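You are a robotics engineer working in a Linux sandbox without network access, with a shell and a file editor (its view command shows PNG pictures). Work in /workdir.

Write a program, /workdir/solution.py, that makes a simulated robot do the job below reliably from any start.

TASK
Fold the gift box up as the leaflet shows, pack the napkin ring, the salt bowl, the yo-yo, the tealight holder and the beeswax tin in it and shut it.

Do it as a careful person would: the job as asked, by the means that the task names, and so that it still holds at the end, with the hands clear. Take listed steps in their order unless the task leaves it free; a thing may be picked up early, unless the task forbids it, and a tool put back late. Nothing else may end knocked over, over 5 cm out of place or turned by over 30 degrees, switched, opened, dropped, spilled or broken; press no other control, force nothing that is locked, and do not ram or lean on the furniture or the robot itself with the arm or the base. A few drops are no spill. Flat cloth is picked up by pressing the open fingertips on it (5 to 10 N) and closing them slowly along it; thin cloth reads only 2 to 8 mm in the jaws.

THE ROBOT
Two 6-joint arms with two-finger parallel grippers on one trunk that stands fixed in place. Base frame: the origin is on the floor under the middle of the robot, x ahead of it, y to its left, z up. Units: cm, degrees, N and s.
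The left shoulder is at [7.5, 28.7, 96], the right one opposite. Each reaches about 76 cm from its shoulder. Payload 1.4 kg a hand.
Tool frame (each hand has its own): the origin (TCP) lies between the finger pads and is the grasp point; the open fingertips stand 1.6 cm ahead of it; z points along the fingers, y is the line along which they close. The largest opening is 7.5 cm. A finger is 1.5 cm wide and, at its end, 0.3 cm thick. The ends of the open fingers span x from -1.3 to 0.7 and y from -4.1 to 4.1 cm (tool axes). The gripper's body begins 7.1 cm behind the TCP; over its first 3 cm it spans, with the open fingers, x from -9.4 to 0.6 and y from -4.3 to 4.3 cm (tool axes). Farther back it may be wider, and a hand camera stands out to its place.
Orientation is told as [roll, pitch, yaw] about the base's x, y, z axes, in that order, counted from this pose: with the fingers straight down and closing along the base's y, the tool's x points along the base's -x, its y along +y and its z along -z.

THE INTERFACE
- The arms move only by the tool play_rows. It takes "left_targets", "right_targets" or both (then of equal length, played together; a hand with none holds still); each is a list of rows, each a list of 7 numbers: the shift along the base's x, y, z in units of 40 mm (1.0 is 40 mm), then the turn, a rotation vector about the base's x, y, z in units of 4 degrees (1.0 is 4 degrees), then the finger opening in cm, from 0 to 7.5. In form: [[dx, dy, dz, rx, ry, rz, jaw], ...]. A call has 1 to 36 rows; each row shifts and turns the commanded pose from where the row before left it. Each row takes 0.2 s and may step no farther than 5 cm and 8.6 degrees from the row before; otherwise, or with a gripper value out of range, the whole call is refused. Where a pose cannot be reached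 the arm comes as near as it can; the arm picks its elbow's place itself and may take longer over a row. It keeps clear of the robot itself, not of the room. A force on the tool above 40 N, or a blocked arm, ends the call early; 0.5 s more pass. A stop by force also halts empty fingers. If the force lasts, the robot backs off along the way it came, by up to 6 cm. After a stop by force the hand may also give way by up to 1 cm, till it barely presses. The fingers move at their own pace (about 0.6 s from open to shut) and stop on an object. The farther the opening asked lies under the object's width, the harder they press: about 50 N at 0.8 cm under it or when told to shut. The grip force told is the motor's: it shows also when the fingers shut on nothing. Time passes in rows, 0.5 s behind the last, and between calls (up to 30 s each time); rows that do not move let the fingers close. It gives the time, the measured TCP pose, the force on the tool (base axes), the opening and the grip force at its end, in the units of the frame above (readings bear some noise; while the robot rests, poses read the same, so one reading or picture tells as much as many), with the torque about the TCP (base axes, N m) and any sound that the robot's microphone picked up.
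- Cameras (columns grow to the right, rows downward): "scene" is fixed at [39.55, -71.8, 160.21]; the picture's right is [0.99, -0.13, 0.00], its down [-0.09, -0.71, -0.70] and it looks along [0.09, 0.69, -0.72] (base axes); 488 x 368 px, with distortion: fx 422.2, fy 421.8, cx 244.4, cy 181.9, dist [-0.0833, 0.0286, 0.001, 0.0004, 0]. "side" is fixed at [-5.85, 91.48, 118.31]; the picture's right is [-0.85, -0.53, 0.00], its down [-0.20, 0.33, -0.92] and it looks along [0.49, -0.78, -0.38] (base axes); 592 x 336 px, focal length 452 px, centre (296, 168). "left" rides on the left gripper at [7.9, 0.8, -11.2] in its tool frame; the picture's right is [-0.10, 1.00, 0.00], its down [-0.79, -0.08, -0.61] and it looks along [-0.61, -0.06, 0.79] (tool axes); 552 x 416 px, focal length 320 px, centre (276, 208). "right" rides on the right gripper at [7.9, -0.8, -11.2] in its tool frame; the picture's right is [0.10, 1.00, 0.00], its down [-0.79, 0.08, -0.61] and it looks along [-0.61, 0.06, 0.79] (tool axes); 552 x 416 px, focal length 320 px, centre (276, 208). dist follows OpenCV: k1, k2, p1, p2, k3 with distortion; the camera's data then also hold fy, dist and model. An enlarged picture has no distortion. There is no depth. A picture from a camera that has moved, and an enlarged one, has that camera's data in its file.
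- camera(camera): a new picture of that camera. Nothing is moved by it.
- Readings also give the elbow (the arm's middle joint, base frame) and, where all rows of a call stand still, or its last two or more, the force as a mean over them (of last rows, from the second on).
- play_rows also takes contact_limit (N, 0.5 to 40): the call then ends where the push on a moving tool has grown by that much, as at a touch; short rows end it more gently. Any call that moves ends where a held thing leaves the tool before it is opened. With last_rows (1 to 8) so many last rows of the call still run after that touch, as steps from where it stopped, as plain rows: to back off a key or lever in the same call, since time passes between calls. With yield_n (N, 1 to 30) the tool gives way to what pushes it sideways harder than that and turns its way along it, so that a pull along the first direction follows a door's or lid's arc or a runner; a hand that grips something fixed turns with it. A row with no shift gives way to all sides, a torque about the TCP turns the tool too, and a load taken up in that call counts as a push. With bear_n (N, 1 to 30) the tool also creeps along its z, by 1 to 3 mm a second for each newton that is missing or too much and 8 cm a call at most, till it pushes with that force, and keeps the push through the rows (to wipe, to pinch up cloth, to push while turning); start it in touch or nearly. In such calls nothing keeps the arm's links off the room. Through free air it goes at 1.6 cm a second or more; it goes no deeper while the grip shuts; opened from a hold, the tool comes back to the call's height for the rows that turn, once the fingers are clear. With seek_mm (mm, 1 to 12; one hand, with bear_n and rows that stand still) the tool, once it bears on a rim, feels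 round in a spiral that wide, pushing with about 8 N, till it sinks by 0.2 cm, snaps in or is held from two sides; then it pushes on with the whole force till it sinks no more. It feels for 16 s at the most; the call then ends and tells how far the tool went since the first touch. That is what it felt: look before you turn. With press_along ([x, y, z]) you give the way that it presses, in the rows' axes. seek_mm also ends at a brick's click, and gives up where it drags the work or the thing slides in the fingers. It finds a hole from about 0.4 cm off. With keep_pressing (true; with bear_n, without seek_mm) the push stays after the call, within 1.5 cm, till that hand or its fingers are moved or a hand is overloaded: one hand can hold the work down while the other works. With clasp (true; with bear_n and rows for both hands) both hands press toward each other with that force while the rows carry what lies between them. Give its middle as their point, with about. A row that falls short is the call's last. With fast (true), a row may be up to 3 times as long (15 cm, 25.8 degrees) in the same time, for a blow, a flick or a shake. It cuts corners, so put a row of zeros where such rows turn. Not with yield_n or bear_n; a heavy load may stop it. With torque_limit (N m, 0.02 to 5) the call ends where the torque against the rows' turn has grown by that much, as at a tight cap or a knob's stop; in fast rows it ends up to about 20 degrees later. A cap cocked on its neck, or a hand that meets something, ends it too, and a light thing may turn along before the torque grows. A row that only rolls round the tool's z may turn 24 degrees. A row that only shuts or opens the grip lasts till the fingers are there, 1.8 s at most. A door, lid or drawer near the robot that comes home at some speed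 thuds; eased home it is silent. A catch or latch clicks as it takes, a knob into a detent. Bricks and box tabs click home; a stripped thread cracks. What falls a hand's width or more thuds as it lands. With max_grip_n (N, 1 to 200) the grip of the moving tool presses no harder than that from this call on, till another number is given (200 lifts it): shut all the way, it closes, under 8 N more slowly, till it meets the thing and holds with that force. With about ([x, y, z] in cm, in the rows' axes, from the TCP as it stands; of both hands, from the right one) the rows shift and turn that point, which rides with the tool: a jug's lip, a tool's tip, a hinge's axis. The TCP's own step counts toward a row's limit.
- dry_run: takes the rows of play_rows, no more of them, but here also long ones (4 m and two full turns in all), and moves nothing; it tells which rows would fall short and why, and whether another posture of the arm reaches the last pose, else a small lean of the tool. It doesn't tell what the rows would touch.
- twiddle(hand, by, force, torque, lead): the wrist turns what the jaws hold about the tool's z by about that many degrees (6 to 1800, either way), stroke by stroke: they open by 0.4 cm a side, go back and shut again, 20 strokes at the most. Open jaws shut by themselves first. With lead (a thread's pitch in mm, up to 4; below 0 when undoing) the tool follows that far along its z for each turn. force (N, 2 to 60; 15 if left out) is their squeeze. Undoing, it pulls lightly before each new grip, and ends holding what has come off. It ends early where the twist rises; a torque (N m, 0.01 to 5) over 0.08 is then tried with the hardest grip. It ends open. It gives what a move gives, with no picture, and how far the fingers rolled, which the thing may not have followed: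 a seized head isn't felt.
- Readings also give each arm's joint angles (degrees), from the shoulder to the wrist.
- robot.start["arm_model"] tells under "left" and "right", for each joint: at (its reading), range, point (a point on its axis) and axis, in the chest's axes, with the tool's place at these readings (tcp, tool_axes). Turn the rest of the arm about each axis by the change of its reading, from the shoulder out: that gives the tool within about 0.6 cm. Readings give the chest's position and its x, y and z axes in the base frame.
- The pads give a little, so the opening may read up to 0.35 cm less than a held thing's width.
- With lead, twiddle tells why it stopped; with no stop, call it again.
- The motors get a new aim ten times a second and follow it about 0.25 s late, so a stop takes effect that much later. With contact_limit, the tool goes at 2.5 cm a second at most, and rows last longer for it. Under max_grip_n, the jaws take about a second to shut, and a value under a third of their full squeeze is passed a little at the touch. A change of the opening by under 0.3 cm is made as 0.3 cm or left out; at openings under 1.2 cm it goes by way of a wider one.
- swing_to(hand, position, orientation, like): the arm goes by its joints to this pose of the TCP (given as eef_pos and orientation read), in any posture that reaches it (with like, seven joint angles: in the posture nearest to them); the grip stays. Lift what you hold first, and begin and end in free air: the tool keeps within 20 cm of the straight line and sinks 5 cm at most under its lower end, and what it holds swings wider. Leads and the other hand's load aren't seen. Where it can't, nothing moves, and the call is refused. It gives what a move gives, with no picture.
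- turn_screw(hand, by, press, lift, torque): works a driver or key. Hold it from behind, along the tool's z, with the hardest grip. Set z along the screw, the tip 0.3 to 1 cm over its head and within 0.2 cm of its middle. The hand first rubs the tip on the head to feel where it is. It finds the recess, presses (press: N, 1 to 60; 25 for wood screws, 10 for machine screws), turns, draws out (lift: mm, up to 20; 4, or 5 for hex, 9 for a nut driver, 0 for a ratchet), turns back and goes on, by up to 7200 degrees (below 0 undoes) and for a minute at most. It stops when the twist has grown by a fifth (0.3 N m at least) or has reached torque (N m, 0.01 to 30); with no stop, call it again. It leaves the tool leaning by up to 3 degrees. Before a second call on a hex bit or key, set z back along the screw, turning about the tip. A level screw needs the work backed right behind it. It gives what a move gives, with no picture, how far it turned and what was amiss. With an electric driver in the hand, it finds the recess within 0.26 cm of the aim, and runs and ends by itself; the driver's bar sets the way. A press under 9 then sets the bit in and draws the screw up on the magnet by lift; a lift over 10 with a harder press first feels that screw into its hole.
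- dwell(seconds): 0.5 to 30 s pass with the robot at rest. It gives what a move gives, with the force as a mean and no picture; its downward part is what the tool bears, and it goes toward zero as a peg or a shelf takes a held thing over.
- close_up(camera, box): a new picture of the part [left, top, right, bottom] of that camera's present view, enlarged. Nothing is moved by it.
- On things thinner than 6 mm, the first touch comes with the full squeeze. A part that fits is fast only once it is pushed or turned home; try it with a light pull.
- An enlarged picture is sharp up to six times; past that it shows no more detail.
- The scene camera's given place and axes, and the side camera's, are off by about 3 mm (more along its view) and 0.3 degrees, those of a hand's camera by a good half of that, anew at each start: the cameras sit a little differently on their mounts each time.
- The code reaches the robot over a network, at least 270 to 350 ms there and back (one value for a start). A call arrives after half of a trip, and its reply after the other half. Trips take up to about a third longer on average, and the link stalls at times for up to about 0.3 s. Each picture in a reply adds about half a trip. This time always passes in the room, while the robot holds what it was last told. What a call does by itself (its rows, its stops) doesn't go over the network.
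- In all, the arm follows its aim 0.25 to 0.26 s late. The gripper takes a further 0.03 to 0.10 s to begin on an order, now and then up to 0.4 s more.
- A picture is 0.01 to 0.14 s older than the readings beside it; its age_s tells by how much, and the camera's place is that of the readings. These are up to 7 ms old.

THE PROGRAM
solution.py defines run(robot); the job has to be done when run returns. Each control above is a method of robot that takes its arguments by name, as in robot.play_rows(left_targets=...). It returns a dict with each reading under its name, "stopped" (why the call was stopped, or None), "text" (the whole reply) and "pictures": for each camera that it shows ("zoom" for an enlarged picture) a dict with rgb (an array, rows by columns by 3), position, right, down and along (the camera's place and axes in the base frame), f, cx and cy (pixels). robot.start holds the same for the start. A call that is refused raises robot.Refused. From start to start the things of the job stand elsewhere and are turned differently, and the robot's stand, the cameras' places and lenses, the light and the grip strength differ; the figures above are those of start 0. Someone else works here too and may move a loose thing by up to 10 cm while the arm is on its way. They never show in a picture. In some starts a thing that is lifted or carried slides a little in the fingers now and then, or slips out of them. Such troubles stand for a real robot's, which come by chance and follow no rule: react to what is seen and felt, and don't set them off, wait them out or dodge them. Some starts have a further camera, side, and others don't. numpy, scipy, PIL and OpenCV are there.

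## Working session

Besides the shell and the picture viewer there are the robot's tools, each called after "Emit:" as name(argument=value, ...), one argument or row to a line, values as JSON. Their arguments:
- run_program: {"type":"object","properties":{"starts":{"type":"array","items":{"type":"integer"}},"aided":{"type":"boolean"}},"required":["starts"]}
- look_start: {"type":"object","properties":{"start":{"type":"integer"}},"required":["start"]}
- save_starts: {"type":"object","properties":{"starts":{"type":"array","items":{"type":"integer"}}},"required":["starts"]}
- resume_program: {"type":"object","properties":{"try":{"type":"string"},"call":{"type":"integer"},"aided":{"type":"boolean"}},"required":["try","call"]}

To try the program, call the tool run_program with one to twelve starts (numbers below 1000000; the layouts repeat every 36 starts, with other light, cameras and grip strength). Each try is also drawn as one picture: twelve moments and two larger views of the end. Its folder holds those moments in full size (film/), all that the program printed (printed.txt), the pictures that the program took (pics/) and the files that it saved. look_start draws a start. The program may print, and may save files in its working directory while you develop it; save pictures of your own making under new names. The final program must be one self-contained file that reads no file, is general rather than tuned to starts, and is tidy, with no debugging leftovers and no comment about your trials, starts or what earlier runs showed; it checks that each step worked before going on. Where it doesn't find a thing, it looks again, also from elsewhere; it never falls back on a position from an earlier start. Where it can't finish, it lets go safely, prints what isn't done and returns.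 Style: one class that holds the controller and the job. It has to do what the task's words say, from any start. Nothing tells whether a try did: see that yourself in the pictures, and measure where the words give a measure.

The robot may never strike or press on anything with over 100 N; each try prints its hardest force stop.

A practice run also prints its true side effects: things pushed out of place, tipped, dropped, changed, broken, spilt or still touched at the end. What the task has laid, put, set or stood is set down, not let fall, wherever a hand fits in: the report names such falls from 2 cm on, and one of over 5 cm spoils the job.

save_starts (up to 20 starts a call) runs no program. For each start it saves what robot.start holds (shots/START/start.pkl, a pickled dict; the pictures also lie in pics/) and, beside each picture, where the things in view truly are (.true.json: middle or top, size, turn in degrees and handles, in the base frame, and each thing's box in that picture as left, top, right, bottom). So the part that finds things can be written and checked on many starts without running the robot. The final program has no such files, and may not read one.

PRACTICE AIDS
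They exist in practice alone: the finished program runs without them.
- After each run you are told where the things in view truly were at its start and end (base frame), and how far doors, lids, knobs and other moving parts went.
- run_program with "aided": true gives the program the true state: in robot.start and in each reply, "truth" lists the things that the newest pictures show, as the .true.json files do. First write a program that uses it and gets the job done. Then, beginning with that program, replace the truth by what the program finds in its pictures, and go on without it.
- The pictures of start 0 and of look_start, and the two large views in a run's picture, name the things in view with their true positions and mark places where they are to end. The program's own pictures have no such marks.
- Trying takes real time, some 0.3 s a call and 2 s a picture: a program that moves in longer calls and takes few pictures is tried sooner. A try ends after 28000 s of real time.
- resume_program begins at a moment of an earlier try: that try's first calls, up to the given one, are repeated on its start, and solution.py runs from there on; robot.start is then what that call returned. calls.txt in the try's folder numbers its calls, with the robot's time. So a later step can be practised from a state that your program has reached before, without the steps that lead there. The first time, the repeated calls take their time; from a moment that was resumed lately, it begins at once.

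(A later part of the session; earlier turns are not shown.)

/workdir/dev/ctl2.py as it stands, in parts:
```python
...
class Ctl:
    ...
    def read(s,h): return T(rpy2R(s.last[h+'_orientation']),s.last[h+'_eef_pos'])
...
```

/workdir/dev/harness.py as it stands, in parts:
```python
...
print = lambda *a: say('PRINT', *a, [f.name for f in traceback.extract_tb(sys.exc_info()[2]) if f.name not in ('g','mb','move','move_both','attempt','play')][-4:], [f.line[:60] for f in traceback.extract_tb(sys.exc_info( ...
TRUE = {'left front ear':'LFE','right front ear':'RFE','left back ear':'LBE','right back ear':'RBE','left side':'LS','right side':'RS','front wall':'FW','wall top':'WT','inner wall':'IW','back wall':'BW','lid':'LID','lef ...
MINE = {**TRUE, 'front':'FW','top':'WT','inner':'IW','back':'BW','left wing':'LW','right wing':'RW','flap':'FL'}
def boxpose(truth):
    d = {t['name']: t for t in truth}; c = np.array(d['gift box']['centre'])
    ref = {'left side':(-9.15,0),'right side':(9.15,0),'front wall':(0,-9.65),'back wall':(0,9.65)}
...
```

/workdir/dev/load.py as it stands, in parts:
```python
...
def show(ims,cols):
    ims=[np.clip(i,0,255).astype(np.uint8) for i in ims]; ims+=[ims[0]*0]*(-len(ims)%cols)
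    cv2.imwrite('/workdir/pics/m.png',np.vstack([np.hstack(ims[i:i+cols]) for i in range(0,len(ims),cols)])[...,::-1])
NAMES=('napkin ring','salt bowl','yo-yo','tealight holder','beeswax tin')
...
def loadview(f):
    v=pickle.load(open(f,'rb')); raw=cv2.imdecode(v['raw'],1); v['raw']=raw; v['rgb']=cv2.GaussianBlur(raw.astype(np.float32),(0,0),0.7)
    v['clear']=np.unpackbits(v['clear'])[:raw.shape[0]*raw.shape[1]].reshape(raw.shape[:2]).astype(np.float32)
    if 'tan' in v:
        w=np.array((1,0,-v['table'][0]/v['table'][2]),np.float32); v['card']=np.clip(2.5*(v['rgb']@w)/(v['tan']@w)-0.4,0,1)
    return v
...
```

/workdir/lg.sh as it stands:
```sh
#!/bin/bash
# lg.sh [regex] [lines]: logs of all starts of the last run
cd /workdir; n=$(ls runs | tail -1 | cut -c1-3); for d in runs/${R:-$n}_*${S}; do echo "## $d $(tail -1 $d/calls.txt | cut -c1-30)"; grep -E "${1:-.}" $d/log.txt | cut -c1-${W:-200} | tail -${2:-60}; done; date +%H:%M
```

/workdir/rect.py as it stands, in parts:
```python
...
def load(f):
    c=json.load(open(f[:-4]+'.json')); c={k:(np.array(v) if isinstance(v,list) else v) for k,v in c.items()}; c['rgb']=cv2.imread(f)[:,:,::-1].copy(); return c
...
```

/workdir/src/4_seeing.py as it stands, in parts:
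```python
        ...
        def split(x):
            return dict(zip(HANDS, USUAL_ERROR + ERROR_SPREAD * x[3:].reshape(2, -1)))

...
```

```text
truly, at the start (base frame, cm): gift box middle [52.9, 18.4, 74.1], turned 12.0 degrees; napkin ring middle [63.9, -21.3, 75.2], turned -148.0 degrees; gift box inside top [52.9, 18.6, 74.3], turned 12.0 degrees; salt bowl middle [39.2, -12.2, 75.2], turned 105.0 degrees; yo-yo middle [38.3, -1.4, 75.2], turned -38.0 degrees; tealight holder middle [55.5, -7.9, 75.2], turned -70.0 degrees; beeswax tin middle [45.1, -31.3, 75.0], turned 19.0 degrees; gift box left side middle [41.6, 16.0, 74.1], turned to 0.0 degrees (shut 90.0, open 0.0); gift box left front ear middle [44.1, 4.0, 74.1], turned to -0.0 degrees (shut 90.0, open 0.0); gift box left back ear middle [39.1, 27.8, 74.1], turned to 0.0 degrees (shut 90.0, open 0.0); gift box inner wall middle [56.6, 1.1, 74.1], turned to 0.0 degrees (shut 90.0, open 0.0); gift box wall top middle [56.0, 3.8, 74.1], turned to -0.0 degrees (shut 90.0, open 0.0); gift box front wall middle [55.5, 6.5, 74.1], turned to -0.0 degrees (shut 90.0, open 0.0); gift box back wall middle [50.4, 30.3, 74.1], turned to -0.0 degrees (shut 90.0, open 0.0); gift box left lid wing middle [37.5, 39.7, 74.1], turned to 0.0 degrees (shut 90.0, open 0.0)
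truly, at the end (base frame, cm): gift box middle [40.4, 0.0, 74.1], turned 12.0 degrees; napkin ring middle [40.1, 0.0, 75.5], turned -136.0 degrees; gift box inside top [40.4, 0.2, 74.3], turned 12.0 degrees; salt bowl middle [36.3, -5.2, 75.5], turned 116.0 degrees; yo-yo middle [43.7, 5.1, 75.5], turned -41.0 degrees; tealight holder middle [34.5, 3.3, 75.5], turned -78.0 degrees; beeswax tin middle [45.5, -3.4, 75.3], turned 46.0 degrees; gift box left lid wing middle [32.1, -1.4, 77.2], turned to 96.8 degrees (shut 90.0, open 0.0); gift box left side middle [31.5, -1.9, 76.6], turned to 89.8 degrees (shut 90.0, open 0.0); gift box lid middle [40.3, 0.7, 79.1], turned to 92.2 degrees (shut 90.0, open 0.0); gift box left front ear middle [36.3, -10.4, 76.6], turned to 89.6 degrees (shut 90.0, open 0.0); gift box wall top middle [42.4, -9.1, 79.1], turned to 85.9 degrees (shut 90.0, open 0.0); gift box left back ear middle [32.2, 7.8, 76.6], turned to 89.4 degrees (shut 90.0, open 0.0); gift box lid flap middle [42.2, -8.3, 77.1], turned to 87.4 degrees (shut 90.0, open 0.0); gift box inner wall middle [42.3, -8.8, 76.7], turned to 93.2 degrees (shut 90.0, open 0.0); gift box front wall middle [42.5, -9.4, 76.6], turned to 89.4 degrees (shut 90.0, open 0.0)
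truly, parts that move: gift box left side turns from 90 (shut) to 0 (open) degrees: 0 at the start, 0 to 140.6 on the way, 89.8 at the end; gift box left front ear turns from 90 (shut) to 0 (open) degrees: -0 at the start, -12.7 to 150.3 on the way, 89.6 at the end; gift box left back ear turns from 90 (shut) to 0 (open) degrees: 0 at the start, -12.7 to 150.2 on the way, 89.4 at the end; gift box inner wall turns from 90 (shut) to 0 (open) degrees: 0 at the start, 0 to 111.8 on the way, 93.2 at the end; gift box wall top turns from 90 (shut) to 0 (open) degrees: -0 at the start, -0 to 98 on the way, 85.9 at the end; gift box front wall turns from 90 (shut) to 0 (open) degrees: -0 at the start, -0 to 90.7 on the way, 89.4 at the end; gift box back wall turns from 90 (shut) to 0 (open) degrees: -0 at the start, -0.4 to 90.6 on the way, 87.5 at the end; gift box left lid wing turns from 90 (shut) to 0 (open) degrees: 0 at the start, -0.3 to 165.2 on the way, 96.8 at the end

start 31: the program ran to its end; ended at 1923 s after 610 calls; force stops 0; side effects: none; picture: runs/118_start31/film.png
truly, at the start (base frame, cm): gift box middle [46.3, 19.5, 74.1], turned -14.0 degrees; napkin ring middle [36.4, -7.6, 75.2], turned 38.0 degrees; gift box inside top [46.4, 19.6, 74.3], turned -14.0 degrees; salt bowl middle [44.8, -8.5, 75.2], turned 117.0 degrees; yo-yo middle [30.1, 4.2, 75.2], turned 156.0 degrees; tealight holder middle [42.7, -22.4, 75.2], turned -15.0 degrees; beeswax tin middle [54.1, -13.0, 75.0], turned 45.0 degrees; gift box left front ear middle [32.1, 10.4, 74.1], turned to -0.0 degrees (shut 90.0, open 0.0); gift box left side middle [35.0, 22.3, 74.1], turned to 0.0 degrees (shut 90.0, open 0.0); gift box front wall middle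 [43.4, 7.7, 74.1], turned to -0.0 degrees (shut 90.0, open 0.0); gift box wall top middle [42.7, 5.0, 74.1], turned to -0.0 degrees (shut 90.0, open 0.0); gift box inner wall middle [42.0, 2.3, 74.1], turned to 0.0 degrees (shut 90.0, open 0.0); gift box left back ear middle [38.0, 34.0, 74.1], turned to 0.0 degrees (shut 90.0, open 0.0); wax pot middle [32.0, -76.0, 76.0], turned -90.0 degrees; gift box right front ear middle [54.6, 4.8, 74.1], turned to -0.0 degrees (shut 90.0, open 0.0); cork block middle [39.5, -76.0, 75.8], turned -90.0 degrees
truly, at the end (base frame, cm): gift box middle [40.3, -0.3, 74.1], turned 13.0 degrees; napkin ring middle [40.0, -0.1, 75.5], turned 35.0 degrees; gift box inside top [40.3, -0.2, 74.3], turned 13.0 degrees; salt bowl middle [36.5, -5.3, 75.5], turned 159.0 degrees; yo-yo middle [43.8, 5.1, 75.5], turned 139.0 degrees; tealight holder middle [34.7, 3.1, 75.5], turned 12.0 degrees; beeswax tin middle [45.4, -3.2, 75.3], turned 58.0 degrees; gift box left lid wing middle [32.0, -1.8, 77.2], turned to 97.7 degrees (shut 90.0, open 0.0); gift box left side middle [31.5, -2.3, 76.6], turned to 91.0 degrees (shut 90.0, open 0.0); gift box lid middle [40.2, 0.4, 79.1], turned to 92.1 degrees (shut 90.0, open 0.0); gift box left front ear middle [36.4, -10.8, 76.6], turned to 89.6 degrees (shut 90.0, open 0.0); gift box wall top middle [42.4, -9.5, 79.1], turned to 86.3 degrees (shut 90.0, open 0.0); gift box left back ear middle [32.1, 7.4, 76.5], turned to 89.5 degrees (shut 90.0, open 0.0); gift box lid flap middle [42.2, -8.7, 77.2], turned to 87.5 degrees (shut 90.0, open 0.0); gift box inner wall middle [42.3, -9.1, 76.7], turned to 92.9 degrees (shut 90.0, open 0.0); gift box front wall middle [42.5, -9.8, 76.6], turned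 to 89.4 degrees (shut 90.0, open 0.0)
truly, parts that move: gift box left front ear turns from 90 (shut) to 0 (open) degrees: -0 at the start, -16 to 152.7 on the way, 89.6 at the end; gift box left side turns from 90 (shut) to 0 (open) degrees: 0 at the start, 0 to 141.9 on the way, 91 at the end; gift box front wall turns from 90 (shut) to 0 (open) degrees: -0 at the start, -0 to 90.7 on the way, 89.4 at the end; gift box wall top turns from 90 (shut) to 0 (open) degrees: -0 at the start, -0 to 98.4 on the way, 86.3 at the end; gift box inner wall turns from 90 (shut) to 0 (open) degrees: 0 at the start, 0 to 109.9 on the way, 92.9 at the end; gift box left back ear turns from 90 (shut) to 0 (open) degrees: 0 at the start, -15.9 to 151.9 on the way, 89.5 at the end; gift box right front ear turns from 90 (shut) to 0 (open) degrees: -0 at the start, -3.7 to 154.2 on the way, 89.6 at the end; gift box right side turns from 90 (shut) to 0 (open) degrees: 0 at the start, 0 to 136.2 on the way, 89.6 at the end

start 71: the program ran to its end; ended at 2134 s after 672 calls; force stops 1, the hardest at 40 N; side effects: none; picture: runs/118_start71/film.png
truly, at the start (base frame, cm): gift box middle [48.8, 17.7, 74.1], turned -8.0 degrees; napkin ring middle [57.2, -14.3, 75.2], turned 142.0 degrees; gift box inside top [48.8, 17.8, 74.3], turned -8.0 degrees; salt bowl middle [46.1, -35.7, 75.2], turned 146.0 degrees; yo-yo middle [48.2, -17.6, 75.2], turned -100.0 degrees; tealight holder middle [51.5, -27.1, 75.2], turned -179.0 degrees; beeswax tin middle [66.3, -29.6, 75.0], turned 6.0 degrees; gift box left front ear middle [35.7, 7.1, 74.1], turned to -0.0 degrees (shut 90.0, open 0.0); gift box left side middle [37.3, 19.2, 74.1], turned to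 0.0 degrees (shut 90.0, open 0.0); gift box wall top middle [46.8, 2.9, 74.1], turned to -0.0 degrees (shut 90.0, open 0.0); gift box inner wall middle [46.4, 0.2, 74.1], turned to 0.0 degrees (shut 90.0, open 0.0); gift box front wall middle [47.2, 5.7, 74.1], turned to -0.0 degrees (shut 90.0, open 0.0); gift box left back ear middle [39.0, 31.2, 74.1], turned to 0.0 degrees (shut 90.0, open 0.0); gift box right front ear middle [58.7, 4.0, 74.1], turned to -0.0 degrees (shut 90.0, open 0.0); gift box back wall middle [50.5, 29.7, 74.1], turned to -0.0 degrees (shut 90.0, open 0.0); gift box right side middle [60.3, 16.1, 74.1], turned to 0.0 degrees (shut 90.0, open 0.0)
truly, at the end (base frame, cm): gift box middle [45.3, 0.6, 74.1], turned 14.0 degrees; napkin ring middle [45.1, 0.8, 75.5], turned 172.0 degrees; gift box inside top [45.3, 0.8, 74.3], turned 14.0 degrees; salt bowl middle [42.0, -4.6, 75.5], turned -170.0 degrees; yo-yo middle [48.6, 5.8, 75.5], turned -85.0 degrees; tealight holder middle [39.7, 3.7, 75.5], turned -165.0 degrees; beeswax tin middle [50.5, -2.3, 75.3], turned 20.0 degrees; gift box left lid wing middle [37.1, -1.1, 77.2], turned to 98.1 degrees (shut 90.0, open 0.0); gift box left side middle [36.5, -1.6, 76.6], turned to 90.3 degrees (shut 90.0, open 0.0); gift box lid middle [45.2, 1.3, 79.1], turned to 92.0 degrees (shut 90.0, open 0.0); gift box left front ear middle [41.6, -10.0, 76.6], turned to 89.6 degrees (shut 90.0, open 0.0); gift box wall top middle [47.7, -8.4, 79.1], turned to 85.1 degrees (shut 90.0, open 0.0); gift box left back ear middle [36.9, 8.1, 76.6], turned to 89.5 degrees (shut 90.0, open 0.0); gift box lid flap middle [47.5, -7.6, 77.2], turned to 87.6 degrees (shut 90.0, open 0.0); gift box inner wall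 middle [47.6, -8.1, 76.7], turned to 94.0 degrees (shut 90.0, open 0.0); gift box front wall middle [47.7, -8.8, 76.6], turned to 89.4 degrees (shut 90.0, open 0.0)
truly, parts that move: gift box left front ear turns from 90 (shut) to 0 (open) degrees: -0 at the start, -11.2 to 148.9 on the way, 89.6 at the end; gift box left side turns from 90 (shut) to 0 (open) degrees: 0 at the start, 0 to 139.9 on the way, 90.3 at the end; gift box wall top turns from 90 (shut) to 0 (open) degrees: -0 at the start, -0 to 98 on the way, 85.1 at the end; gift box inner wall turns from 90 (shut) to 0 (open) degrees: 0 at the start, 0 to 111.1 on the way, 94 at the end; gift box front wall turns from 90 (shut) to 0 (open) degrees: -0 at the start, -0 to 90.8 on the way, 89.4 at the end; gift box left back ear turns from 90 (shut) to 0 (open) degrees: 0 at the start, -11.2 to 152.4 on the way, 89.5 at the end; gift box right front ear turns from 90 (shut) to 0 (open) degrees: -0 at the start, -4.4 to 157.7 on the way, 89.6 at the end; gift box back wall turns from 90 (shut) to 0 (open) degrees: -0 at the start, -0.2 to 91.3 on the way, 87.4 at the end

start 46: the program ran to its end; ended at 1989 s after 633 calls; force stops 0; side effects: none; picture: runs/118_start46/film.png
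truly, at the start (base frame, cm): gift box middle [49.7, 26.7, 74.1], turned 26.0 degrees; napkin ring middle [43.1, -9.9, 75.2], turned -11.0 degrees; gift box inside top [49.7, 26.8, 74.3], turned 26.0 degrees; salt bowl middle [40.6, -28.8, 75.2], turned -160.0 degrees; yo-yo middle [34.5, -13.5, 75.2], turned -157.0 degrees; tealight holder middle [49.1, -18.9, 75.2], turned 77.0 degrees; beeswax tin middle [67.3, -8.6, 75.0], turned -110.0 degrees; gift box left side middle [39.3, 21.6, 74.1], turned to 0.0 degrees (shut 90.0, open 0.0); gift box left front ear middle [44.6, 10.6, 74.1], turned to -0.0 degrees (shut 90.0, open 0.0); gift box left back ear middle [34.1, 32.5, 74.1], turned to 0.0 degrees (shut 90.0, open 0.0); gift box front wall middle [55.0, 15.8, 74.1], turned to -0.0 degrees (shut 90.0, open 0.0); gift box wall top middle [56.2, 13.2, 74.1], turned to -0.0 degrees (shut 90.0, open 0.0); gift box inner wall middle [57.4, 10.8, 74.1], turned to 0.0 degrees (shut 90.0, open 0.0); gift box back wall middle [44.5, 37.6, 74.1], turned to -0.0 degrees (shut 90.0, open 0.0); gift box left lid wing middle [29.7, 43.7, 74.1], turned to 0.0 degrees (shut 90.0, open 0.0)
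truly, at the end (base frame, cm): gift box middle [41.2, -0.2, 74.1], turned 14.0 degrees; napkin ring middle [40.9, -0.3, 75.5], turned 1.0 degrees; gift box inside top [41.1, 0.0, 74.3], turned 14.0 degrees; salt bowl middle [37.5, -5.5, 75.5], turned -134.0 degrees; yo-yo middle [44.1, 5.0, 75.5], turned -144.0 degrees; tealight holder middle [35.4, 2.8, 75.5], turned 104.0 degrees; beeswax tin middle [46.2, -3.6, 75.3], turned -127.0 degrees; gift box left lid wing middle [32.9, -1.9, 77.2], turned to 97.9 degrees (shut 90.0, open 0.0); gift box left side middle [32.3, -2.4, 76.6], turned to 90.6 degrees (shut 90.0, open 0.0); gift box lid middle [41.0, 0.5, 79.1], turned to 92.2 degrees (shut 90.0, open 0.0); gift box left front ear middle [37.5, -10.8, 76.6], turned to 89.6 degrees (shut 90.0, open 0.0); gift box wall top middle [43.5, -9.3, 79.1], turned to 86.4 degrees (shut 90.0, open 0.0); gift box left back ear middle [32.7, 7.3, 76.6], turned to 89.6 degrees (shut 90.0, open 0.0); gift box lid flap middle [43.3, -8.5, 77.2], turned to 87.4 degrees (shut 90.0, open 0.0); gift box inner wall middle [43.4, -8.9, 76.7], turned to 92.8 degrees (shut 90.0, open 0.0); gift box front wall middle [43.5, -9.6, 76.6], turned to 89.4 degrees (shut 90.0, open 0.0)
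truly, parts that move: gift box left side turns from 90 (shut) to 0 (open) degrees: 0 at the start, 0 to 140.7 on the way, 90.6 at the end; gift box left front ear turns from 90 (shut) to 0 (open) degrees: -0 at the start, -12.9 to 147.9 on the way, 89.6 at the end; gift box left back ear turns from 90 (shut) to 0 (open) degrees: 0 at the start, -12.9 to 154.6 on the way, 89.6 at the end; gift box front wall turns from 90 (shut) to 0 (open) degrees: -0 at the start, -0 to 90.6 on the way, 89.4 at the end; gift box wall top turns from 90 (shut) to 0 (open) degrees: -0 at the start, -0 to 98.2 on the way, 86.4 at the end; gift box inner wall turns from 90 (shut) to 0 (open) degrees: 0 at the start, 0 to 110.4 on the way, 92.8 at the end; gift box back wall turns from 90 (shut) to 0 (open) degrees: -0 at the start, -0.2 to 91.2 on the way, 87.4 at the end; gift box left lid wing turns from 90 (shut) to 0 (open) degrees: 0 at the start, 0 to 164.4 on the way, 97.9 at the end

start 56: the program ran to its end; ended at 2227 s after 706 calls; force stops 1, the hardest at 40 N; side effects: none; picture: runs/118_start56/film.png
truly, at the start (base frame, cm): gift box middle [48.9, 21.6, 74.1], turned 3.0 degrees; napkin ring middle [58.6, -1.6, 75.2], turned -162.0 degrees; gift box inside top [48.9, 21.8, 74.3], turned 3.0 degrees; salt bowl middle [55.1, -11.8, 75.2], turned -118.0 degrees; yo-yo middle [57.6, -23.5, 75.2], turned -62.0 degrees; tealight holder middle [70.1, 2.1, 75.2], turned -5.0 degrees; beeswax tin middle [43.3, -10.3, 75.0], turned -127.0 degrees; gift box left front ear middle [38.0, 8.7, 74.1], turned to -0.0 degrees (shut 90.0, open 0.0); gift box left side middle [37.3, 21.0, 74.1], turned to 0.0 degrees (shut 90.0, open 0.0); gift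 box front wall middle [49.6, 9.5, 74.1], turned to -0.0 degrees (shut 90.0, open 0.0); gift box left back ear middle [36.7, 33.0, 74.1], turned to 0.0 degrees (shut 90.0, open 0.0); gift box wall top middle [49.8, 6.7, 74.1], turned to -0.0 degrees (shut 90.0, open 0.0); wax pot middle [37.0, -76.0, 76.0], turned -90.0 degrees; gift box inner wall middle [49.9, 4.0, 74.1], turned to 0.0 degrees (shut 90.0, open 0.0); cork block middle [44.5, -76.0, 75.8], turned -90.0 degrees; wax brush middle [51.0, -76.0, 77.7], turned -90.0 degrees
truly, at the end (base frame, cm): gift box middle [40.7, 0.0, 74.1], turned 14.0 degrees; napkin ring middle [40.5, 0.2, 75.5], turned -131.0 degrees; gift box inside top [40.6, 0.2, 74.3], turned 14.0 degrees; salt bowl middle [37.1, -5.1, 75.5], turned -103.0 degrees; yo-yo middle [43.9, 5.3, 75.5], turned -34.0 degrees; tealight holder middle [35.0, 3.3, 75.5], turned 14.0 degrees; beeswax tin middle [46.0, -3.1, 75.3], turned 165.0 degrees; gift box left lid wing middle [32.4, -1.6, 77.2], turned to 97.7 degrees (shut 90.0, open 0.0); gift box left side middle [31.8, -2.2, 76.6], turned to 90.4 degrees (shut 90.0, open 0.0); gift box lid middle [40.5, 0.7, 79.1], turned to 92.0 degrees (shut 90.0, open 0.0); gift box left front ear middle [36.8, -10.5, 76.6], turned to 89.6 degrees (shut 90.0, open 0.0); gift box wall top middle [42.9, -9.1, 79.1], turned to 86.2 degrees (shut 90.0, open 0.0); gift box left back ear middle [32.2, 7.6, 76.6], turned to 89.5 degrees (shut 90.0, open 0.0); gift box lid flap middle [42.7, -8.3, 77.2], turned to 87.6 degrees (shut 90.0, open 0.0); gift box inner wall middle [42.8, -8.7, 76.7], turned to 92.9 degrees (shut 90.0, open 0.0); gift box front wall middle [42.9, -9.4, 76.6], turned to 89.4 degrees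 (shut 90.0, open 0.0)
truly, parts that move: gift box left front ear turns from 90 (shut) to 0 (open) degrees: -0 at the start, -11.8 to 149.2 on the way, 89.6 at the end; gift box left side turns from 90 (shut) to 0 (open) degrees: 0 at the start, 0 to 140.2 on the way, 90.4 at the end; gift box front wall turns from 90 (shut) to 0 (open) degrees: -0 at the start, -0 to 90.7 on the way, 89.4 at the end; gift box left back ear turns from 90 (shut) to 0 (open) degrees: 0 at the start, -11.8 to 149.9 on the way, 89.5 at the end; gift box wall top turns from 90 (shut) to 0 (open) degrees: -0 at the start, -0 to 98.3 on the way, 86.2 at the end; gift box inner wall turns from 90 (shut) to 0 (open) degrees: 0 at the start, 0 to 111.3 on the way, 92.9 at the end; gift box back wall turns from 90 (shut) to 0 (open) degrees: -0 at the start, -0.1 to 91.3 on the way, 87.4 at the end; gift box right front ear turns from 90 (shut) to 0 (open) degrees: -0 at the start, -6.5 to 155.7 on the way, 89.6 at the end

start 57: the program ran to its end; ended at 1859 s after 582 calls; force stops 1, the hardest at 40 N; side effects: none; picture: runs/118_start57/film.png
truly, at the start (base frame, cm): gift box middle [48.9, 20.9, 74.1], turned 6.0 degrees; napkin ring middle [43.7, -16.4, 75.2], turned -13.0 degrees; gift box inside top [48.9, 21.1, 74.3], turned 6.0 degrees; salt bowl middle [35.1, -3.2, 75.2], turned -103.0 degrees; yo-yo middle [35.6, -25.8, 75.2], turned -103.0 degrees; tealight holder middle [59.1, -14.3, 75.2], turned 176.0 degrees; beeswax tin middle [56.0, -28.2, 75.0], turned -56.0 degrees; gift box left front ear middle [38.6, 7.5, 74.1], turned to -0.0 degrees (shut 90.0, open 0.0); gift box left side middle [37.3, 19.7, 74.1], turned to 0.0 degrees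 (shut 90.0, open 0.0); gift box front wall middle [50.1, 8.8, 74.1], turned to -0.0 degrees (shut 90.0, open 0.0); gift box wall top middle [50.4, 6.0, 74.1], turned to -0.0 degrees (shut 90.0, open 0.0); gift box left back ear middle [36.1, 31.7, 74.1], turned to 0.0 degrees (shut 90.0, open 0.0); gift box inner wall middle [50.7, 3.3, 74.1], turned to 0.0 degrees (shut 90.0, open 0.0); gift box back wall middle [47.6, 32.9, 74.1], turned to -0.0 degrees (shut 90.0, open 0.0); gift box right front ear middle [61.7, 9.9, 74.1], turned to -0.0 degrees (shut 90.0, open 0.0); gift box right side middle [60.4, 22.1, 74.1], turned to 0.0 degrees (shut 90.0, open 0.0)
truly, at the end (base frame, cm): gift box middle [39.9, 0.2, 74.1], turned 13.0 degrees; napkin ring middle [39.5, 0.4, 75.5], turned 15.0 degrees; gift box inside top [39.9, 0.3, 74.3], turned 13.0 degrees; salt bowl middle [36.3, -4.6, 75.5], turned -102.0 degrees; yo-yo middle [43.2, 5.8, 75.5], turned -75.0 degrees; tealight holder middle [33.9, 3.4, 75.5], turned -167.0 degrees; beeswax tin middle [44.8, -2.9, 75.3], turned -28.0 degrees; gift box left lid wing middle [31.6, -1.4, 77.1], turned to 96.0 degrees (shut 90.0, open 0.0); gift box left side middle [31.0, -1.9, 76.6], turned to 90.4 degrees (shut 90.0, open 0.0); gift box lid middle [39.8, 0.9, 79.0], turned to 92.7 degrees (shut 90.0, open 0.0); gift box left front ear middle [36.0, -10.3, 76.6], turned to 89.6 degrees (shut 90.0, open 0.0); gift box wall top middle [42.0, -8.9, 79.1], turned to 86.1 degrees (shut 90.0, open 0.0); gift box left back ear middle [31.6, 7.8, 76.6], turned to 89.5 degrees (shut 90.0, open 0.0); gift box lid flap middle [41.9, -8.1, 77.0], turned to 87.0 degrees (shut 90.0, open 0.0); gift box inner wall middle [42.0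, -8.6, 76.7], turned to 93.1 degrees (shut 90.0, open 0.0); gift box front wall middle [42.1, -9.3, 76.6], turned to 89.4 degrees (shut 90.0, open 0.0)
truly, parts that move: gift box left front ear turns from 90 (shut) to 0 (open) degrees: -0 at the start, -13.8 to 151.1 on the way, 89.6 at the end; gift box left side turns from 90 (shut) to 0 (open) degrees: 0 at the start, 0 to 141.2 on the way, 90.4 at the end; gift box front wall turns from 90 (shut) to 0 (open) degrees: -0 at the start, -0 to 90.7 on the way, 89.4 at the end; gift box wall top turns from 90 (shut) to 0 (open) degrees: -0 at the start, -0 to 98.2 on the way, 86.1 at the end; gift box left back ear turns from 90 (shut) to 0 (open) degrees: 0 at the start, -13.8 to 155.2 on the way, 89.5 at the end; gift box inner wall turns from 90 (shut) to 0 (open) degrees: 0 at the start, 0 to 109.9 on the way, 93.1 at the end; gift box back wall turns from 90 (shut) to 0 (open) degrees: -0 at the start, -0.1 to 91 on the way, 87.5 at the end; gift box right front ear turns from 90 (shut) to 0 (open) degrees: -0 at the start, -5.8 to 155.2 on the way, 89.6 at the end

start 64: the program ran to its end; ended at 2064 s after 646 calls; force stops 0; side effects: none; picture: runs/118_start64/film.png
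truly, at the start (base frame, cm): gift box middle [51.5, 11.9, 74.1], turned -27.0 degrees; napkin ring middle [44.3, -38.2, 75.2], turned 22.0 degrees; gift box inside top [51.6, 12.1, 74.3], turned -27.0 degrees; salt bowl middle [42.4, -14.3, 75.2], turned 103.0 degrees; yo-yo middle [51.4, -26.3, 75.2], turned -98.0 degrees; tealight holder middle [50.4, -16.5, 75.2], turned -171.0 degrees; beeswax tin middle [37.1, -22.4, 75.0], turned 80.0 degrees; gift box left front ear middle [35.6, 6.2, 74.1], turned to -0.0 degrees (shut 90.0, open 0.0); gift box inner wall middle [43.5, -3.8, 74.1], turned to 0.0 degrees (shut 90.0, open 0.0); gift box wall top middle [44.8, -1.4, 74.1], turned to -0.0 degrees (shut 90.0, open 0.0); gift box left side middle [41.2, 17.2, 74.1], turned to 0.0 degrees (shut 90.0, open 0.0); gift box front wall middle [46.0, 1.1, 74.1], turned to -0.0 degrees (shut 90.0, open 0.0); gift box right front ear middle [56.3, -4.3, 74.1], turned to -0.0 degrees (shut 90.0, open 0.0); gift box left back ear middle [46.7, 27.9, 74.1], turned to 0.0 degrees (shut 90.0, open 0.0); gift box right side middle [61.9, 6.7, 74.1], turned to 0.0 degrees (shut 90.0, open 0.0); gift box back wall middle [57.0, 22.7, 74.1], turned to -0.0 degrees (shut 90.0, open 0.0)
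truly, at the end (base frame, cm): gift box middle [41.0, 0.2, 74.1], turned 13.0 degrees; napkin ring middle [41.0, 0.4, 75.5], turned 68.0 degrees; gift box inside top [41.0, 0.4, 74.3], turned 13.0 degrees; salt bowl middle [37.4, -4.9, 75.5], turned 131.0 degrees; yo-yo middle [44.6, 5.6, 75.5], turned -58.0 degrees; tealight holder middle [35.4, 3.6, 75.5], turned -168.0 degrees; beeswax tin middle [46.2, -3.1, 75.3], turned 89.0 degrees; gift box left lid wing middle [32.7, -1.2, 77.2], turned to 96.2 degrees (shut 90.0, open 0.0); gift box left side middle [32.1, -1.7, 76.6], turned to 90.6 degrees (shut 90.0, open 0.0); gift box lid middle [40.9, 0.9, 79.1], turned to 92.1 degrees (shut 90.0, open 0.0); gift box wall top middle [43.1, -8.9, 79.1], turned to 85.2 degrees (shut 90.0, open 0.0); gift box left front ear middle [37.0, -10.2, 76.6], turned to 89.6 degrees (shut 90.0, open 0.0); gift box left back ear middle [32.8, 8.0, 76.6], turned to 89.5 degrees (shut 90.0, open 0.0); gift box lid flap middle [42.9, -8.1, 77.2], turned to 87.6 degrees (shut 90.0, open 0.0); gift box inner wall middle [43.0, -8.5, 76.7], turned to 94.0 degrees (shut 90.0, open 0.0); gift box front wall middle [43.1, -9.2, 76.6], turned to 89.4 degrees (shut 90.0, open 0.0)
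truly, parts that move: gift box left front ear turns from 90 (shut) to 0 (open) degrees: -0 at the start, -8.3 to 152.6 on the way, 89.6 at the end; gift box inner wall turns from 90 (shut) to 0 (open) degrees: 0 at the start, 0 to 110.1 on the way, 94 at the end; gift box wall top turns from 90 (shut) to 0 (open) degrees: -0 at the start, -0 to 97.9 on the way, 85.2 at the end; gift box left side turns from 90 (shut) to 0 (open) degrees: 0 at the start, 0 to 138.5 on the way, 90.6 at the end; gift box front wall turns from 90 (shut) to 0 (open) degrees: -0 at the start, -0 to 90.8 on the way, 89.4 at the end; gift box right front ear turns from 90 (shut) to 0 (open) degrees: -0 at the start, -5.2 to 158.2 on the way, 89.6 at the end; gift box left back ear turns from 90 (shut) to 0 (open) degrees: 0 at the start, -8.3 to 149.5 on the way, 89.5 at the end; gift box right side turns from 90 (shut) to 0 (open) degrees: 0 at the start, 0 to 137 on the way, 89.6 at the end

start 68: the program ran to its end; ended at 1982 s after 635 calls; force stops 0; side effects: none; picture: runs/118_start68/film.png
truly, at the start (base frame, cm): gift box middle [41.8, 30.3, 74.1], turned -7.0 degrees; napkin ring middle [30.6, 5.8, 75.2], turned -128.0 degrees; gift box inside top [41.8, 30.5, 74.3], turned -7.0 degrees; salt bowl middle [40.0, 3.8, 75.2], turned -66.0 degrees; yo-yo middle [39.8, -13.3, 75.2], turned -88.0 degrees; tealight holder middle [41.8, -4.0, 75.2], turned 180.0 degrees; beeswax tin middle [50.4, -14.0, 75.0], turned -43.0 degrees; gift box left front ear middle [28.8, 19.6, 74.1], turned to -0.0 degrees (shut 90.0, open 0.0); gift box front wall middle [40.3, 18.3, 74.1], turned to -0.0 degrees (shut 90.0, open 0.0); gift box wall top middle [39.9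, 15.5, 74.1], turned to -0.0 degrees (shut 90.0, open 0.0); gift box left side middle [30.3, 31.8, 74.1], turned to 0.0 degrees (shut 90.0, open 0.0); gift box inner wall middle [39.6, 12.8, 74.1], turned to 0.0 degrees (shut 90.0, open 0.0); gift box right front ear middle [51.8, 16.7, 74.1], turned to -0.0 degrees (shut 90.0, open 0.0); gift box right side middle [53.3, 28.8, 74.1], turned to 0.0 degrees (shut 90.0, open 0.0); gift box left back ear middle [31.8, 43.7, 74.1], turned to 0.0 degrees (shut 90.0, open 0.0); gift box back wall middle [43.3, 42.3, 74.1], turned to -0.0 degrees (shut 90.0, open 0.0)
truly, at the end (base frame, cm): gift box middle [40.9, 1.2, 74.1], turned 14.0 degrees; napkin ring middle [40.7, 1.0, 75.5], turned -144.0 degrees; gift box inside top [40.9, 1.4, 74.3], turned 14.0 degrees; salt bowl middle [37.3, -3.9, 75.5], turned -67.0 degrees; yo-yo middle [44.0, 6.4, 75.5], turned -75.0 degrees; tealight holder middle [35.2, 4.3, 75.5], turned -167.0 degrees; beeswax tin middle [45.9, -1.8, 75.3], turned -33.0 degrees; gift box left lid wing middle [32.6, -0.5, 77.1], turned to 96.1 degrees (shut 90.0, open 0.0); gift box left side middle [32.0, -1.0, 76.6], turned to 90.2 degrees (shut 90.0, open 0.0); gift box lid middle [40.7, 1.9, 79.0], turned to 92.8 degrees (shut 90.0, open 0.0); gift box left front ear middle [37.1, -9.4, 76.6], turned to 89.6 degrees (shut 90.0, open 0.0); gift box wall top middle [43.1, -7.9, 79.1], turned to 86.7 degrees (shut 90.0, open 0.0); gift box left back ear middle [32.5, 8.7, 76.6], turned to 89.5 degrees (shut 90.0, open 0.0); gift box lid flap middle [42.9, -7.1, 76.9], turned to 86.9 degrees (shut 90.0, open 0.0); gift box inner wall middle [43.1, -7.5, 76.7], turned to 92.5 degrees (shut 90.0,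 open 0.0); gift box front wall middle [43.2, -8.2, 76.6], turned to 89.4 degrees (shut 90.0, open 0.0)
truly, parts that move: gift box left front ear turns from 90 (shut) to 0 (open) degrees: -0 at the start, -12 to 151.3 on the way, 89.6 at the end; gift box front wall turns from 90 (shut) to 0 (open) degrees: -0 at the start, -0 to 90.7 on the way, 89.4 at the end; gift box wall top turns from 90 (shut) to 0 (open) degrees: -0 at the start, -0 to 98.2 on the way, 86.7 at the end; gift box left side turns from 90 (shut) to 0 (open) degrees: 0 at the start, 0 to 140.6 on the way, 90.2 at the end; gift box inner wall turns from 90 (shut) to 0 (open) degrees: 0 at the start, 0 to 109.7 on the way, 92.5 at the end; gift box right front ear turns from 90 (shut) to 0 (open) degrees: -0 at the start, -5.3 to 154.8 on the way, 89.6 at the end; gift box right side turns from 90 (shut) to 0 (open) degrees: 0 at the start, 0 to 136.8 on the way, 89.6 at the end; gift box left back ear turns from 90 (shut) to 0 (open) degrees: 0 at the start, -11.9 to 151.8 on the way, 89.5 at the end

start 59: the program ran to its end; ended at 2027 s after 644 calls; force stops 1, the hardest at 40 N; side effects: none; picture: runs/118_start59/film.png
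truly, at the start (base frame, cm): gift box middle [32.1, 37.3, 74.1], turned -7.0 degrees; napkin ring middle [34.0, -6.8, 75.2], turned -122.0 degrees; gift box inside top [32.1, 37.5, 74.3], turned -7.0 degrees; salt bowl middle [43.1, -1.2, 75.2], turned 135.0 degrees; yo-yo middle [24.1, 12.4, 75.2], turned -175.0 degrees; tealight holder middle [33.0, 2.8, 75.2], turned -119.0 degrees; beeswax tin middle [23.9, -0.7, 75.0], turned -87.0 degrees; gift box front wall middle [30.6, 25.3, 74.1], turned to -0.0 degrees (shut 90.0, open 0.0); gift box right side middle [43.6, 35.9, 74.1], turned to 0.0 degrees (shut 90.0, open 0.0); gift box left side middle [20.6, 38.8, 74.1], turned to 0.0 degrees (shut 90.0, open 0.0); gift box wall top middle [30.3, 22.5, 74.1], turned to -0.0 degrees (shut 90.0, open 0.0); gift box back wall middle [33.6, 49.4, 74.1], turned to -0.0 degrees (shut 90.0, open 0.0); gift box right front ear middle [42.1, 23.7, 74.1], turned to -0.0 degrees (shut 90.0, open 0.0); gift box left front ear middle [19.1, 26.6, 74.1], turned to -0.0 degrees (shut 90.0, open 0.0); gift box inner wall middle [29.9, 19.8, 74.1], turned to 0.0 degrees (shut 90.0, open 0.0); gift box right back ear middle [45.1, 47.9, 74.1], turned to 0.0 degrees (shut 90.0, open 0.0)
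truly, at the end (base frame, cm): gift box middle [40.9, -0.1, 74.1], turned 13.0 degrees; napkin ring middle [40.7, -0.1, 75.5], turned -109.0 degrees; gift box inside top [40.8, 0.1, 74.3], turned 13.0 degrees; salt bowl middle [37.4, -5.0, 75.5], turned 148.0 degrees; yo-yo middle [44.1, 5.3, 75.5], turned 161.0 degrees; tealight holder middle [35.3, 3.1, 75.5], turned -168.0 degrees; beeswax tin middle [45.7, -3.1, 75.3], turned -103.0 degrees; gift box left lid wing middle [32.6, -1.6, 77.1], turned to 98.0 degrees (shut 90.0, open 0.0); gift box left side middle [32.0, -2.2, 76.6], turned to 90.7 degrees (shut 90.0, open 0.0); gift box lid middle [40.7, 0.6, 79.0], turned to 92.7 degrees (shut 90.0, open 0.0); gift box wall top middle [43.0, -9.2, 79.1], turned to 85.7 degrees (shut 90.0, open 0.0); gift box left back ear middle [32.5, 7.6, 76.6], turned to 89.5 degrees (shut 90.0, open 0.0); gift box lid flap middle [42.8, -8.4, 77.0], turned to 87.0 degrees (shut 90.0, open 0.0); gift box inner wall middle [42.9, -8.8, 76.7], turned to 93.4 degrees (shut 90.0, open 0.0); gift box front wall middle [43.1, -9.5, 76.6], turned to 89.4 degrees (shut 90.0, open 0.0); gift box back wall middle [38.6, 9.4, 76.6], turned to 87.5 degrees (shut 90.0, open 0.0)
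truly, parts that move: gift box front wall turns from 90 (shut) to 0 (open) degrees: -0 at the start, -0 to 90.6 on the way, 89.4 at the end; gift box right side turns from 90 (shut) to 0 (open) degrees: 0 at the start, 0 to 138.3 on the way, 89.6 at the end; gift box left side turns from 90 (shut) to 0 (open) degrees: 0 at the start, 0 to 140.5 on the way, 90.7 at the end; gift box wall top turns from 90 (shut) to 0 (open) degrees: -0 at the start, -0 to 98.4 on the way, 85.7 at the end; gift box back wall turns from 90 (shut) to 0 (open) degrees: -0 at the start, -0.3 to 87.5 on the way, 87.5 at the end; gift box right front ear turns from 90 (shut) to 0 (open) degrees: -0 at the start, -8 to 155.4 on the way, 89.6 at the end; gift box left front ear turns from 90 (shut) to 0 (open) degrees: -0 at the start, -12.3 to 150.6 on the way, 89.6 at the end; gift box inner wall turns from 90 (shut) to 0 (open) degrees: 0 at the start, 0 to 110.5 on the way, 93.4 at the end
```

```bash
cd /workdir && W=230 ./lg.sh 'PRINT|rror|GAVE|thud| packed False|below.*False|out of reach|passed its limit' 5 | sed 's/the force on the tool passed its limit//; s/(the readings are from after the stop)//'; grep -n -A32 '== creasing the lid' runs/118_start29/log.txt | cut -c1-170
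```

```text
## runs/118_start26 625 1983.1 s camera
   > 268 stopped in row 10 (left hand):  at 40 N ; the commande
## runs/118_start27 637 2006.2 s camera
   > 174 right hand out of reach, approached as far as the arm can: row 1 (row 1: the arm can't take that pose from this posture; short by 
PRINT Trouble in making room: right hand out of reach ['make_room', 'transfer', 'travel'] ['self.travel(hand, above)']
## runs/118_start29 1184 3220.9 s camera
PRINT Trouble in packing the gifts: the gifts keep slipping ['pack'] []
PRINT Trouble in packing the gifts: not found: yo-yo ['pack', 'transfer', 'check_gift', 'find_gifts'] []
PRINT Trouble in packing the gifts: not found: yo-yo ['pack', 'find_gifts'] []
PRINT Trouble in packing the gifts: not found: yo-yo ['pack', 'find_gifts'] []
GAVE UP packing the gifts
## runs/118_start30 694 2163.1 s camera
   > 405 stopped in row 4 (left hand):  at 40 N ; the commanded
PRINT Trouble in folding the front wall: stopped in row 4 (left hand):  at 40 N  ['fold_front', 'sink_tabs'] ["self.move('right', Key(R=astride(0, 5, -5),
## runs/118_start31 610 1922.6 s camera
## runs/118_start46 633 1988.3 s camera
 below 563 yo-y False dip65 off10.3 lat3.5
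## runs/118_start56 706 2226.3 s camera
 below 187 bees False dip80 off9.0 lat7.5
   > 340 stopped in row 8 (left hand):  at 40 N ; the commanded
## runs/118_start57 582 1858.7 s camera
   > 188 stopped in row 11 (left hand):  at 40 N ; the commande
## runs/118_start59 644 2026.5 s camera
 below 162 yo-y False dip70 off9.4 lat0.8
   > 291 stopped in row 9 (left hand):  at 40 N ; the commanded
## runs/118_start64 646 2063.6 s camera
 below 142 salt False dip65 off8.2 lat-7.6
## runs/118_start68 635 1981.2 s camera
## runs/118_start71 672 2133.3 s camera
   > 267 stopped in row 10 (left hand):  at 40 N ; the commande
   > 473 left hand out of reach, approached as far as the arm can: row 18 (row 18: the arm would meet the robot's body; short by 0.3 cm and
   > 475 left hand out of reach, approached as far as the arm can: row 2 (row 2: the arm would meet the robot's body; short by 0.9 cm and 6
PRINT Trouble in folding the left wing: left hand out of reach ['fold_wing', 'pinch_wing', 'travel'] ["self.travel('left', onto[0])"]
11:23
95:== creasing the lid call 534 t 1774 cpu 51
96- look 537 r 0.99 (40.9,0.3,14) err0.2,-0.3,-0.3 
97- below 546 napk True dip70 off0.2 lat-0.2
98-transfer right napkin ring 0.6 0 w4.5F0 w4.5F2 w4.5F1
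99- below 560 teal True dip80 off0.0 lat0.0
100-transfer right tealight holder 0.6 0 w5.4F1 w5.3F2 w5.3F5
101- below 574 salt True dip80 off0.1 lat-0.0
102-transfer right salt bowl 0.6 0 w5.2F2 w5.2F2 w5.2F6
103- below 588 yo-y True dip65 off0.2 lat0.2
104-transfer right yo-yo 0.6 0 w5.1F1 w5.1F2 w5.1F3
105-transfer right beeswax tin 0.6 0 w7.5F1 w7.5F1 w0.0F3
106- below 610 bees True dip85 off0.2 lat-0.0
107-transfer right beeswax tin 0.6 0 w4.9F1 w4.9F3 w4.8F10
108- look 619 r 1.00 (38.3,9.7,10) err0.2,-0.4,0.0 
109- packed False napk(0.8,0.5) salt(-6.7,-6.2) yo-y(-2.0,-4.7) bees(5.5,-3.7)
110- look 721 r 0.91 (38.3,10.0,10) err0.2,-0.1,0.3 
111- below 730 teal True dip80 off0.0 lat0.0
112-transfer right tealight holder 0.6 14 w5.4F2 w5.4F6 w5.4F2
113- below 744 salt True dip80 off0.1 lat0.1
114-transfer right salt bowl 0.6 0 w5.0F1 w5.0F4 w5.0F1
115- below 758 yo-y True dip65 off0.0 lat0.0
116-transfer right yo-yo 0.6 0 w7.5F1 w7.5F3 w3.9F1
117- below 770 yo-y True dip65 off0.0 lat0.0
118-transfer right yo-yo 0.6 0 w7.5F2 w7.5F2 w3.9F2
119- below 782 yo-y True dip65 off0.0 lat0.0
120-transfer right yo-yo 0.6 0 w7.5F1 w7.5F4 w3.9F1
121- below 794 yo-y True dip65 off0.0 lat0.0
122-transfer right yo-yo 0.6 0 w7.5F2 w7.5F3 w3.9F1
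123- below 806 yo-y True dip65 off0.0 lat0.0
124-transfer right yo-yo 0.6 0 w7.5F2 w7.5F2 w4.0F2
125- below 818 yo-y True dip65 off0.0 lat0.0
126-transfer right yo-yo 0.6 0 w7.5F2 w7.5F1 w4.0F2
127- below 830 yo-y True dip65 off0.0 lat0.0
```

```bash
cd /workdir && cat > /tmp/a.py <<'E'
exec(open('/workdir/dev/load.py').read())
F=sorted(glob.glob('/workdir/runs/118_start29/view_*.pkl'),key=lambda f:int(f.split('_')[-1][:-4])); ims={}
for f in F:
    n=int(f.split('_')[-1][:-4])
    if 536<n<625:
        v=loadview(f); ims[n]=v['raw']; print(n,v['pose'][:3,3].round(),{t['name'][:4]:t['centre'][:2] for t in v['truth'] if t['name'] in NAMES+('gift box',)})
k=[n for n in ims if 590<n<620]; print(k)
show([cv2.resize(ims[n],None,fx=.8,fy=.8) for n in k],3)
E
python3 /tmp/a.py; sed -n 586,620p runs/118_start29/calls.txt | cut -c1-90
```

```text
537 [ 42.  -6. 107.] {'gift': [40.6, 0.6], 'napk': [58.7, -12.9], 'salt': [57.0, -30.2], 'yo-y': [61.2, -22.1], 'teal': [49.3, -26.5], 'bees': [52.7, -18.5]}
541 [ 46. -10.  92.] {'gift': [40.6, 0.6], 'napk': [58.7, -12.9], 'salt': [57.0, -30.2], 'yo-y': [61.2, -22.1], 'teal': [49.3, -26.5], 'bees': [52.7, -18.5]}
546 [ 47. -11.  87.] {'gift': [40.6, 0.6], 'napk': [58.7, -12.9], 'salt': [57.0, -30.2], 'yo-y': [61.2, -22.1], 'teal': [49.3, -26.5], 'bees': [52.7, -18.5]}
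555 [ 39. -24.  94.] {'gift': [40.6, 0.6], 'napk': [40.6, 0.9], 'salt': [57.0, -30.2], 'yo-y': [61.2, -22.1], 'teal': [49.3, -26.5], 'bees': [52.7, -18.5]}
560 [ 40. -25.  89.] {'gift': [40.6, 0.6], 'napk': [40.6, 0.9], 'salt': [57.0, -30.2], 'yo-y': [61.2, -22.1], 'teal': [49.3, -26.5], 'bees': [52.7, -18.5]}
569 [ 47. -31.  94.] {'gift': [37.3, 8.4], 'napk': [38.2, 9.7], 'salt': [57.0, -30.2], 'yo-y': [61.2, -22.1], 'teal': [36.2, 4.0], 'bees': [53.4, -14.3]}
574 [ 47. -31.  89.] {'gift': [37.3, 8.4], 'napk': [38.2, 9.7], 'salt': [57.0, -30.2], 'yo-y': [61.2, -22.1], 'teal': [36.2, 4.0], 'bees': [53.4, -14.3]}
583 [ 48. -27.  90.] {'gift': [36.9, 10.2], 'napk': [37.9, 11.3], 'salt': [37.3, -4.7], 'yo-y': [61.2, -22.1], 'teal': [35.8, 5.6], 'bees': [53.4, -14.3]}
588 [ 50. -26.  86.] {'gift': [36.9, 10.2], 'napk': [37.9, 11.3], 'salt': [37.3, -4.7], 'yo-y': [61.2, -22.1], 'teal': [35.8, 5.6], 'bees': [53.4, -14.3]}
597 [ 58. -26.  95.] {'gift': [37.9, 9.8], 'napk': [38.8, 10.9], 'salt': [37.3, -4.7], 'yo-y': [44.1, 6.6], 'teal': [36.9, 5.2], 'bees': [53.4, -14.3]}
601 [ 24. -16. 108.] {'gift': [37.9, 9.8], 'napk': [38.8, 10.9], 'salt': [37.3, -4.7], 'yo-y': [44.1, 6.6], 'teal': [36.9, 5.2], 'bees': [53.4, -14.3]}
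605 [ 59. -23.  95.] {'gift': [37.9, 9.8], 'napk': [38.8, 10.9], 'salt': [37.3, -4.7], 'yo-y': [44.1, 6.6], 'teal': [36.9, 5.2], 'bees': [53.4, -14.3]}
610 [ 59. -22.  89.] {'gift': [37.9, 9.8], 'napk': [38.8, 10.9], 'salt': [37.3, -4.7], 'yo-y': [44.1, 6.6], 'teal': [36.9, 5.2], 'bees': [53.4, -14.3]}
619 [ 38.  -0. 108.] {'gift': [38.0, 10.1], 'napk': [38.9, 11.2], 'salt': [37.3, -4.7], 'yo-y': [44.3, 7.0], 'teal': [37.2, 5.4], 'bees': [45.6, -2.0]}
623 [ 24. -16. 108.] {'gift': [38.0, 10.1], 'napk': [38.9, 11.2], 'salt': [37.3, -4.7], 'yo-y': [44.3, 7.0], 'teal': [37.2, 5.4], 'bees': [45.6, -2.0]}
[597, 601, 605, 610, 619]
586 1888.5 s play_rows
587 1890.5 s dwell
588 1890.9 s camera
589 1893.2 s play_rows
590 1896.4 s play_rows
591 1902.3 s play_rows
592 1905.1 s play_rows
593 1908.1 s play_rows
594 1910.7 s play_rows
595 1915.9 s play_rows
596 1917.9 s dwell
597 1918.3 s camera
598 1922.9 s play_rows
599 1926.7 s play_rows
600 1928.7 s dwell
601 1929.0 s camera
602 1931.7 s play_rows
603 1935.8 s play_rows
604 1937.8 s dwell
605 1938.2 s camera
606 1939.4 s play_rows
607 1941.1 s play_rows
608 1942.5 s play_rows
609 1944.5 s dwell
610 1944.8 s camera
611 1947.1 s play_rows
612 1950.5 s play_rows
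613 1954.2 s play_rows
614 1957.0 s play_rows
615 1960.1 s play_rows
616 1963.5 s play_rows
617 1966.2 s play_rows
618 1968.3 s dwell
619 1968.5 s camera
620 1970.1 s play_rows
```

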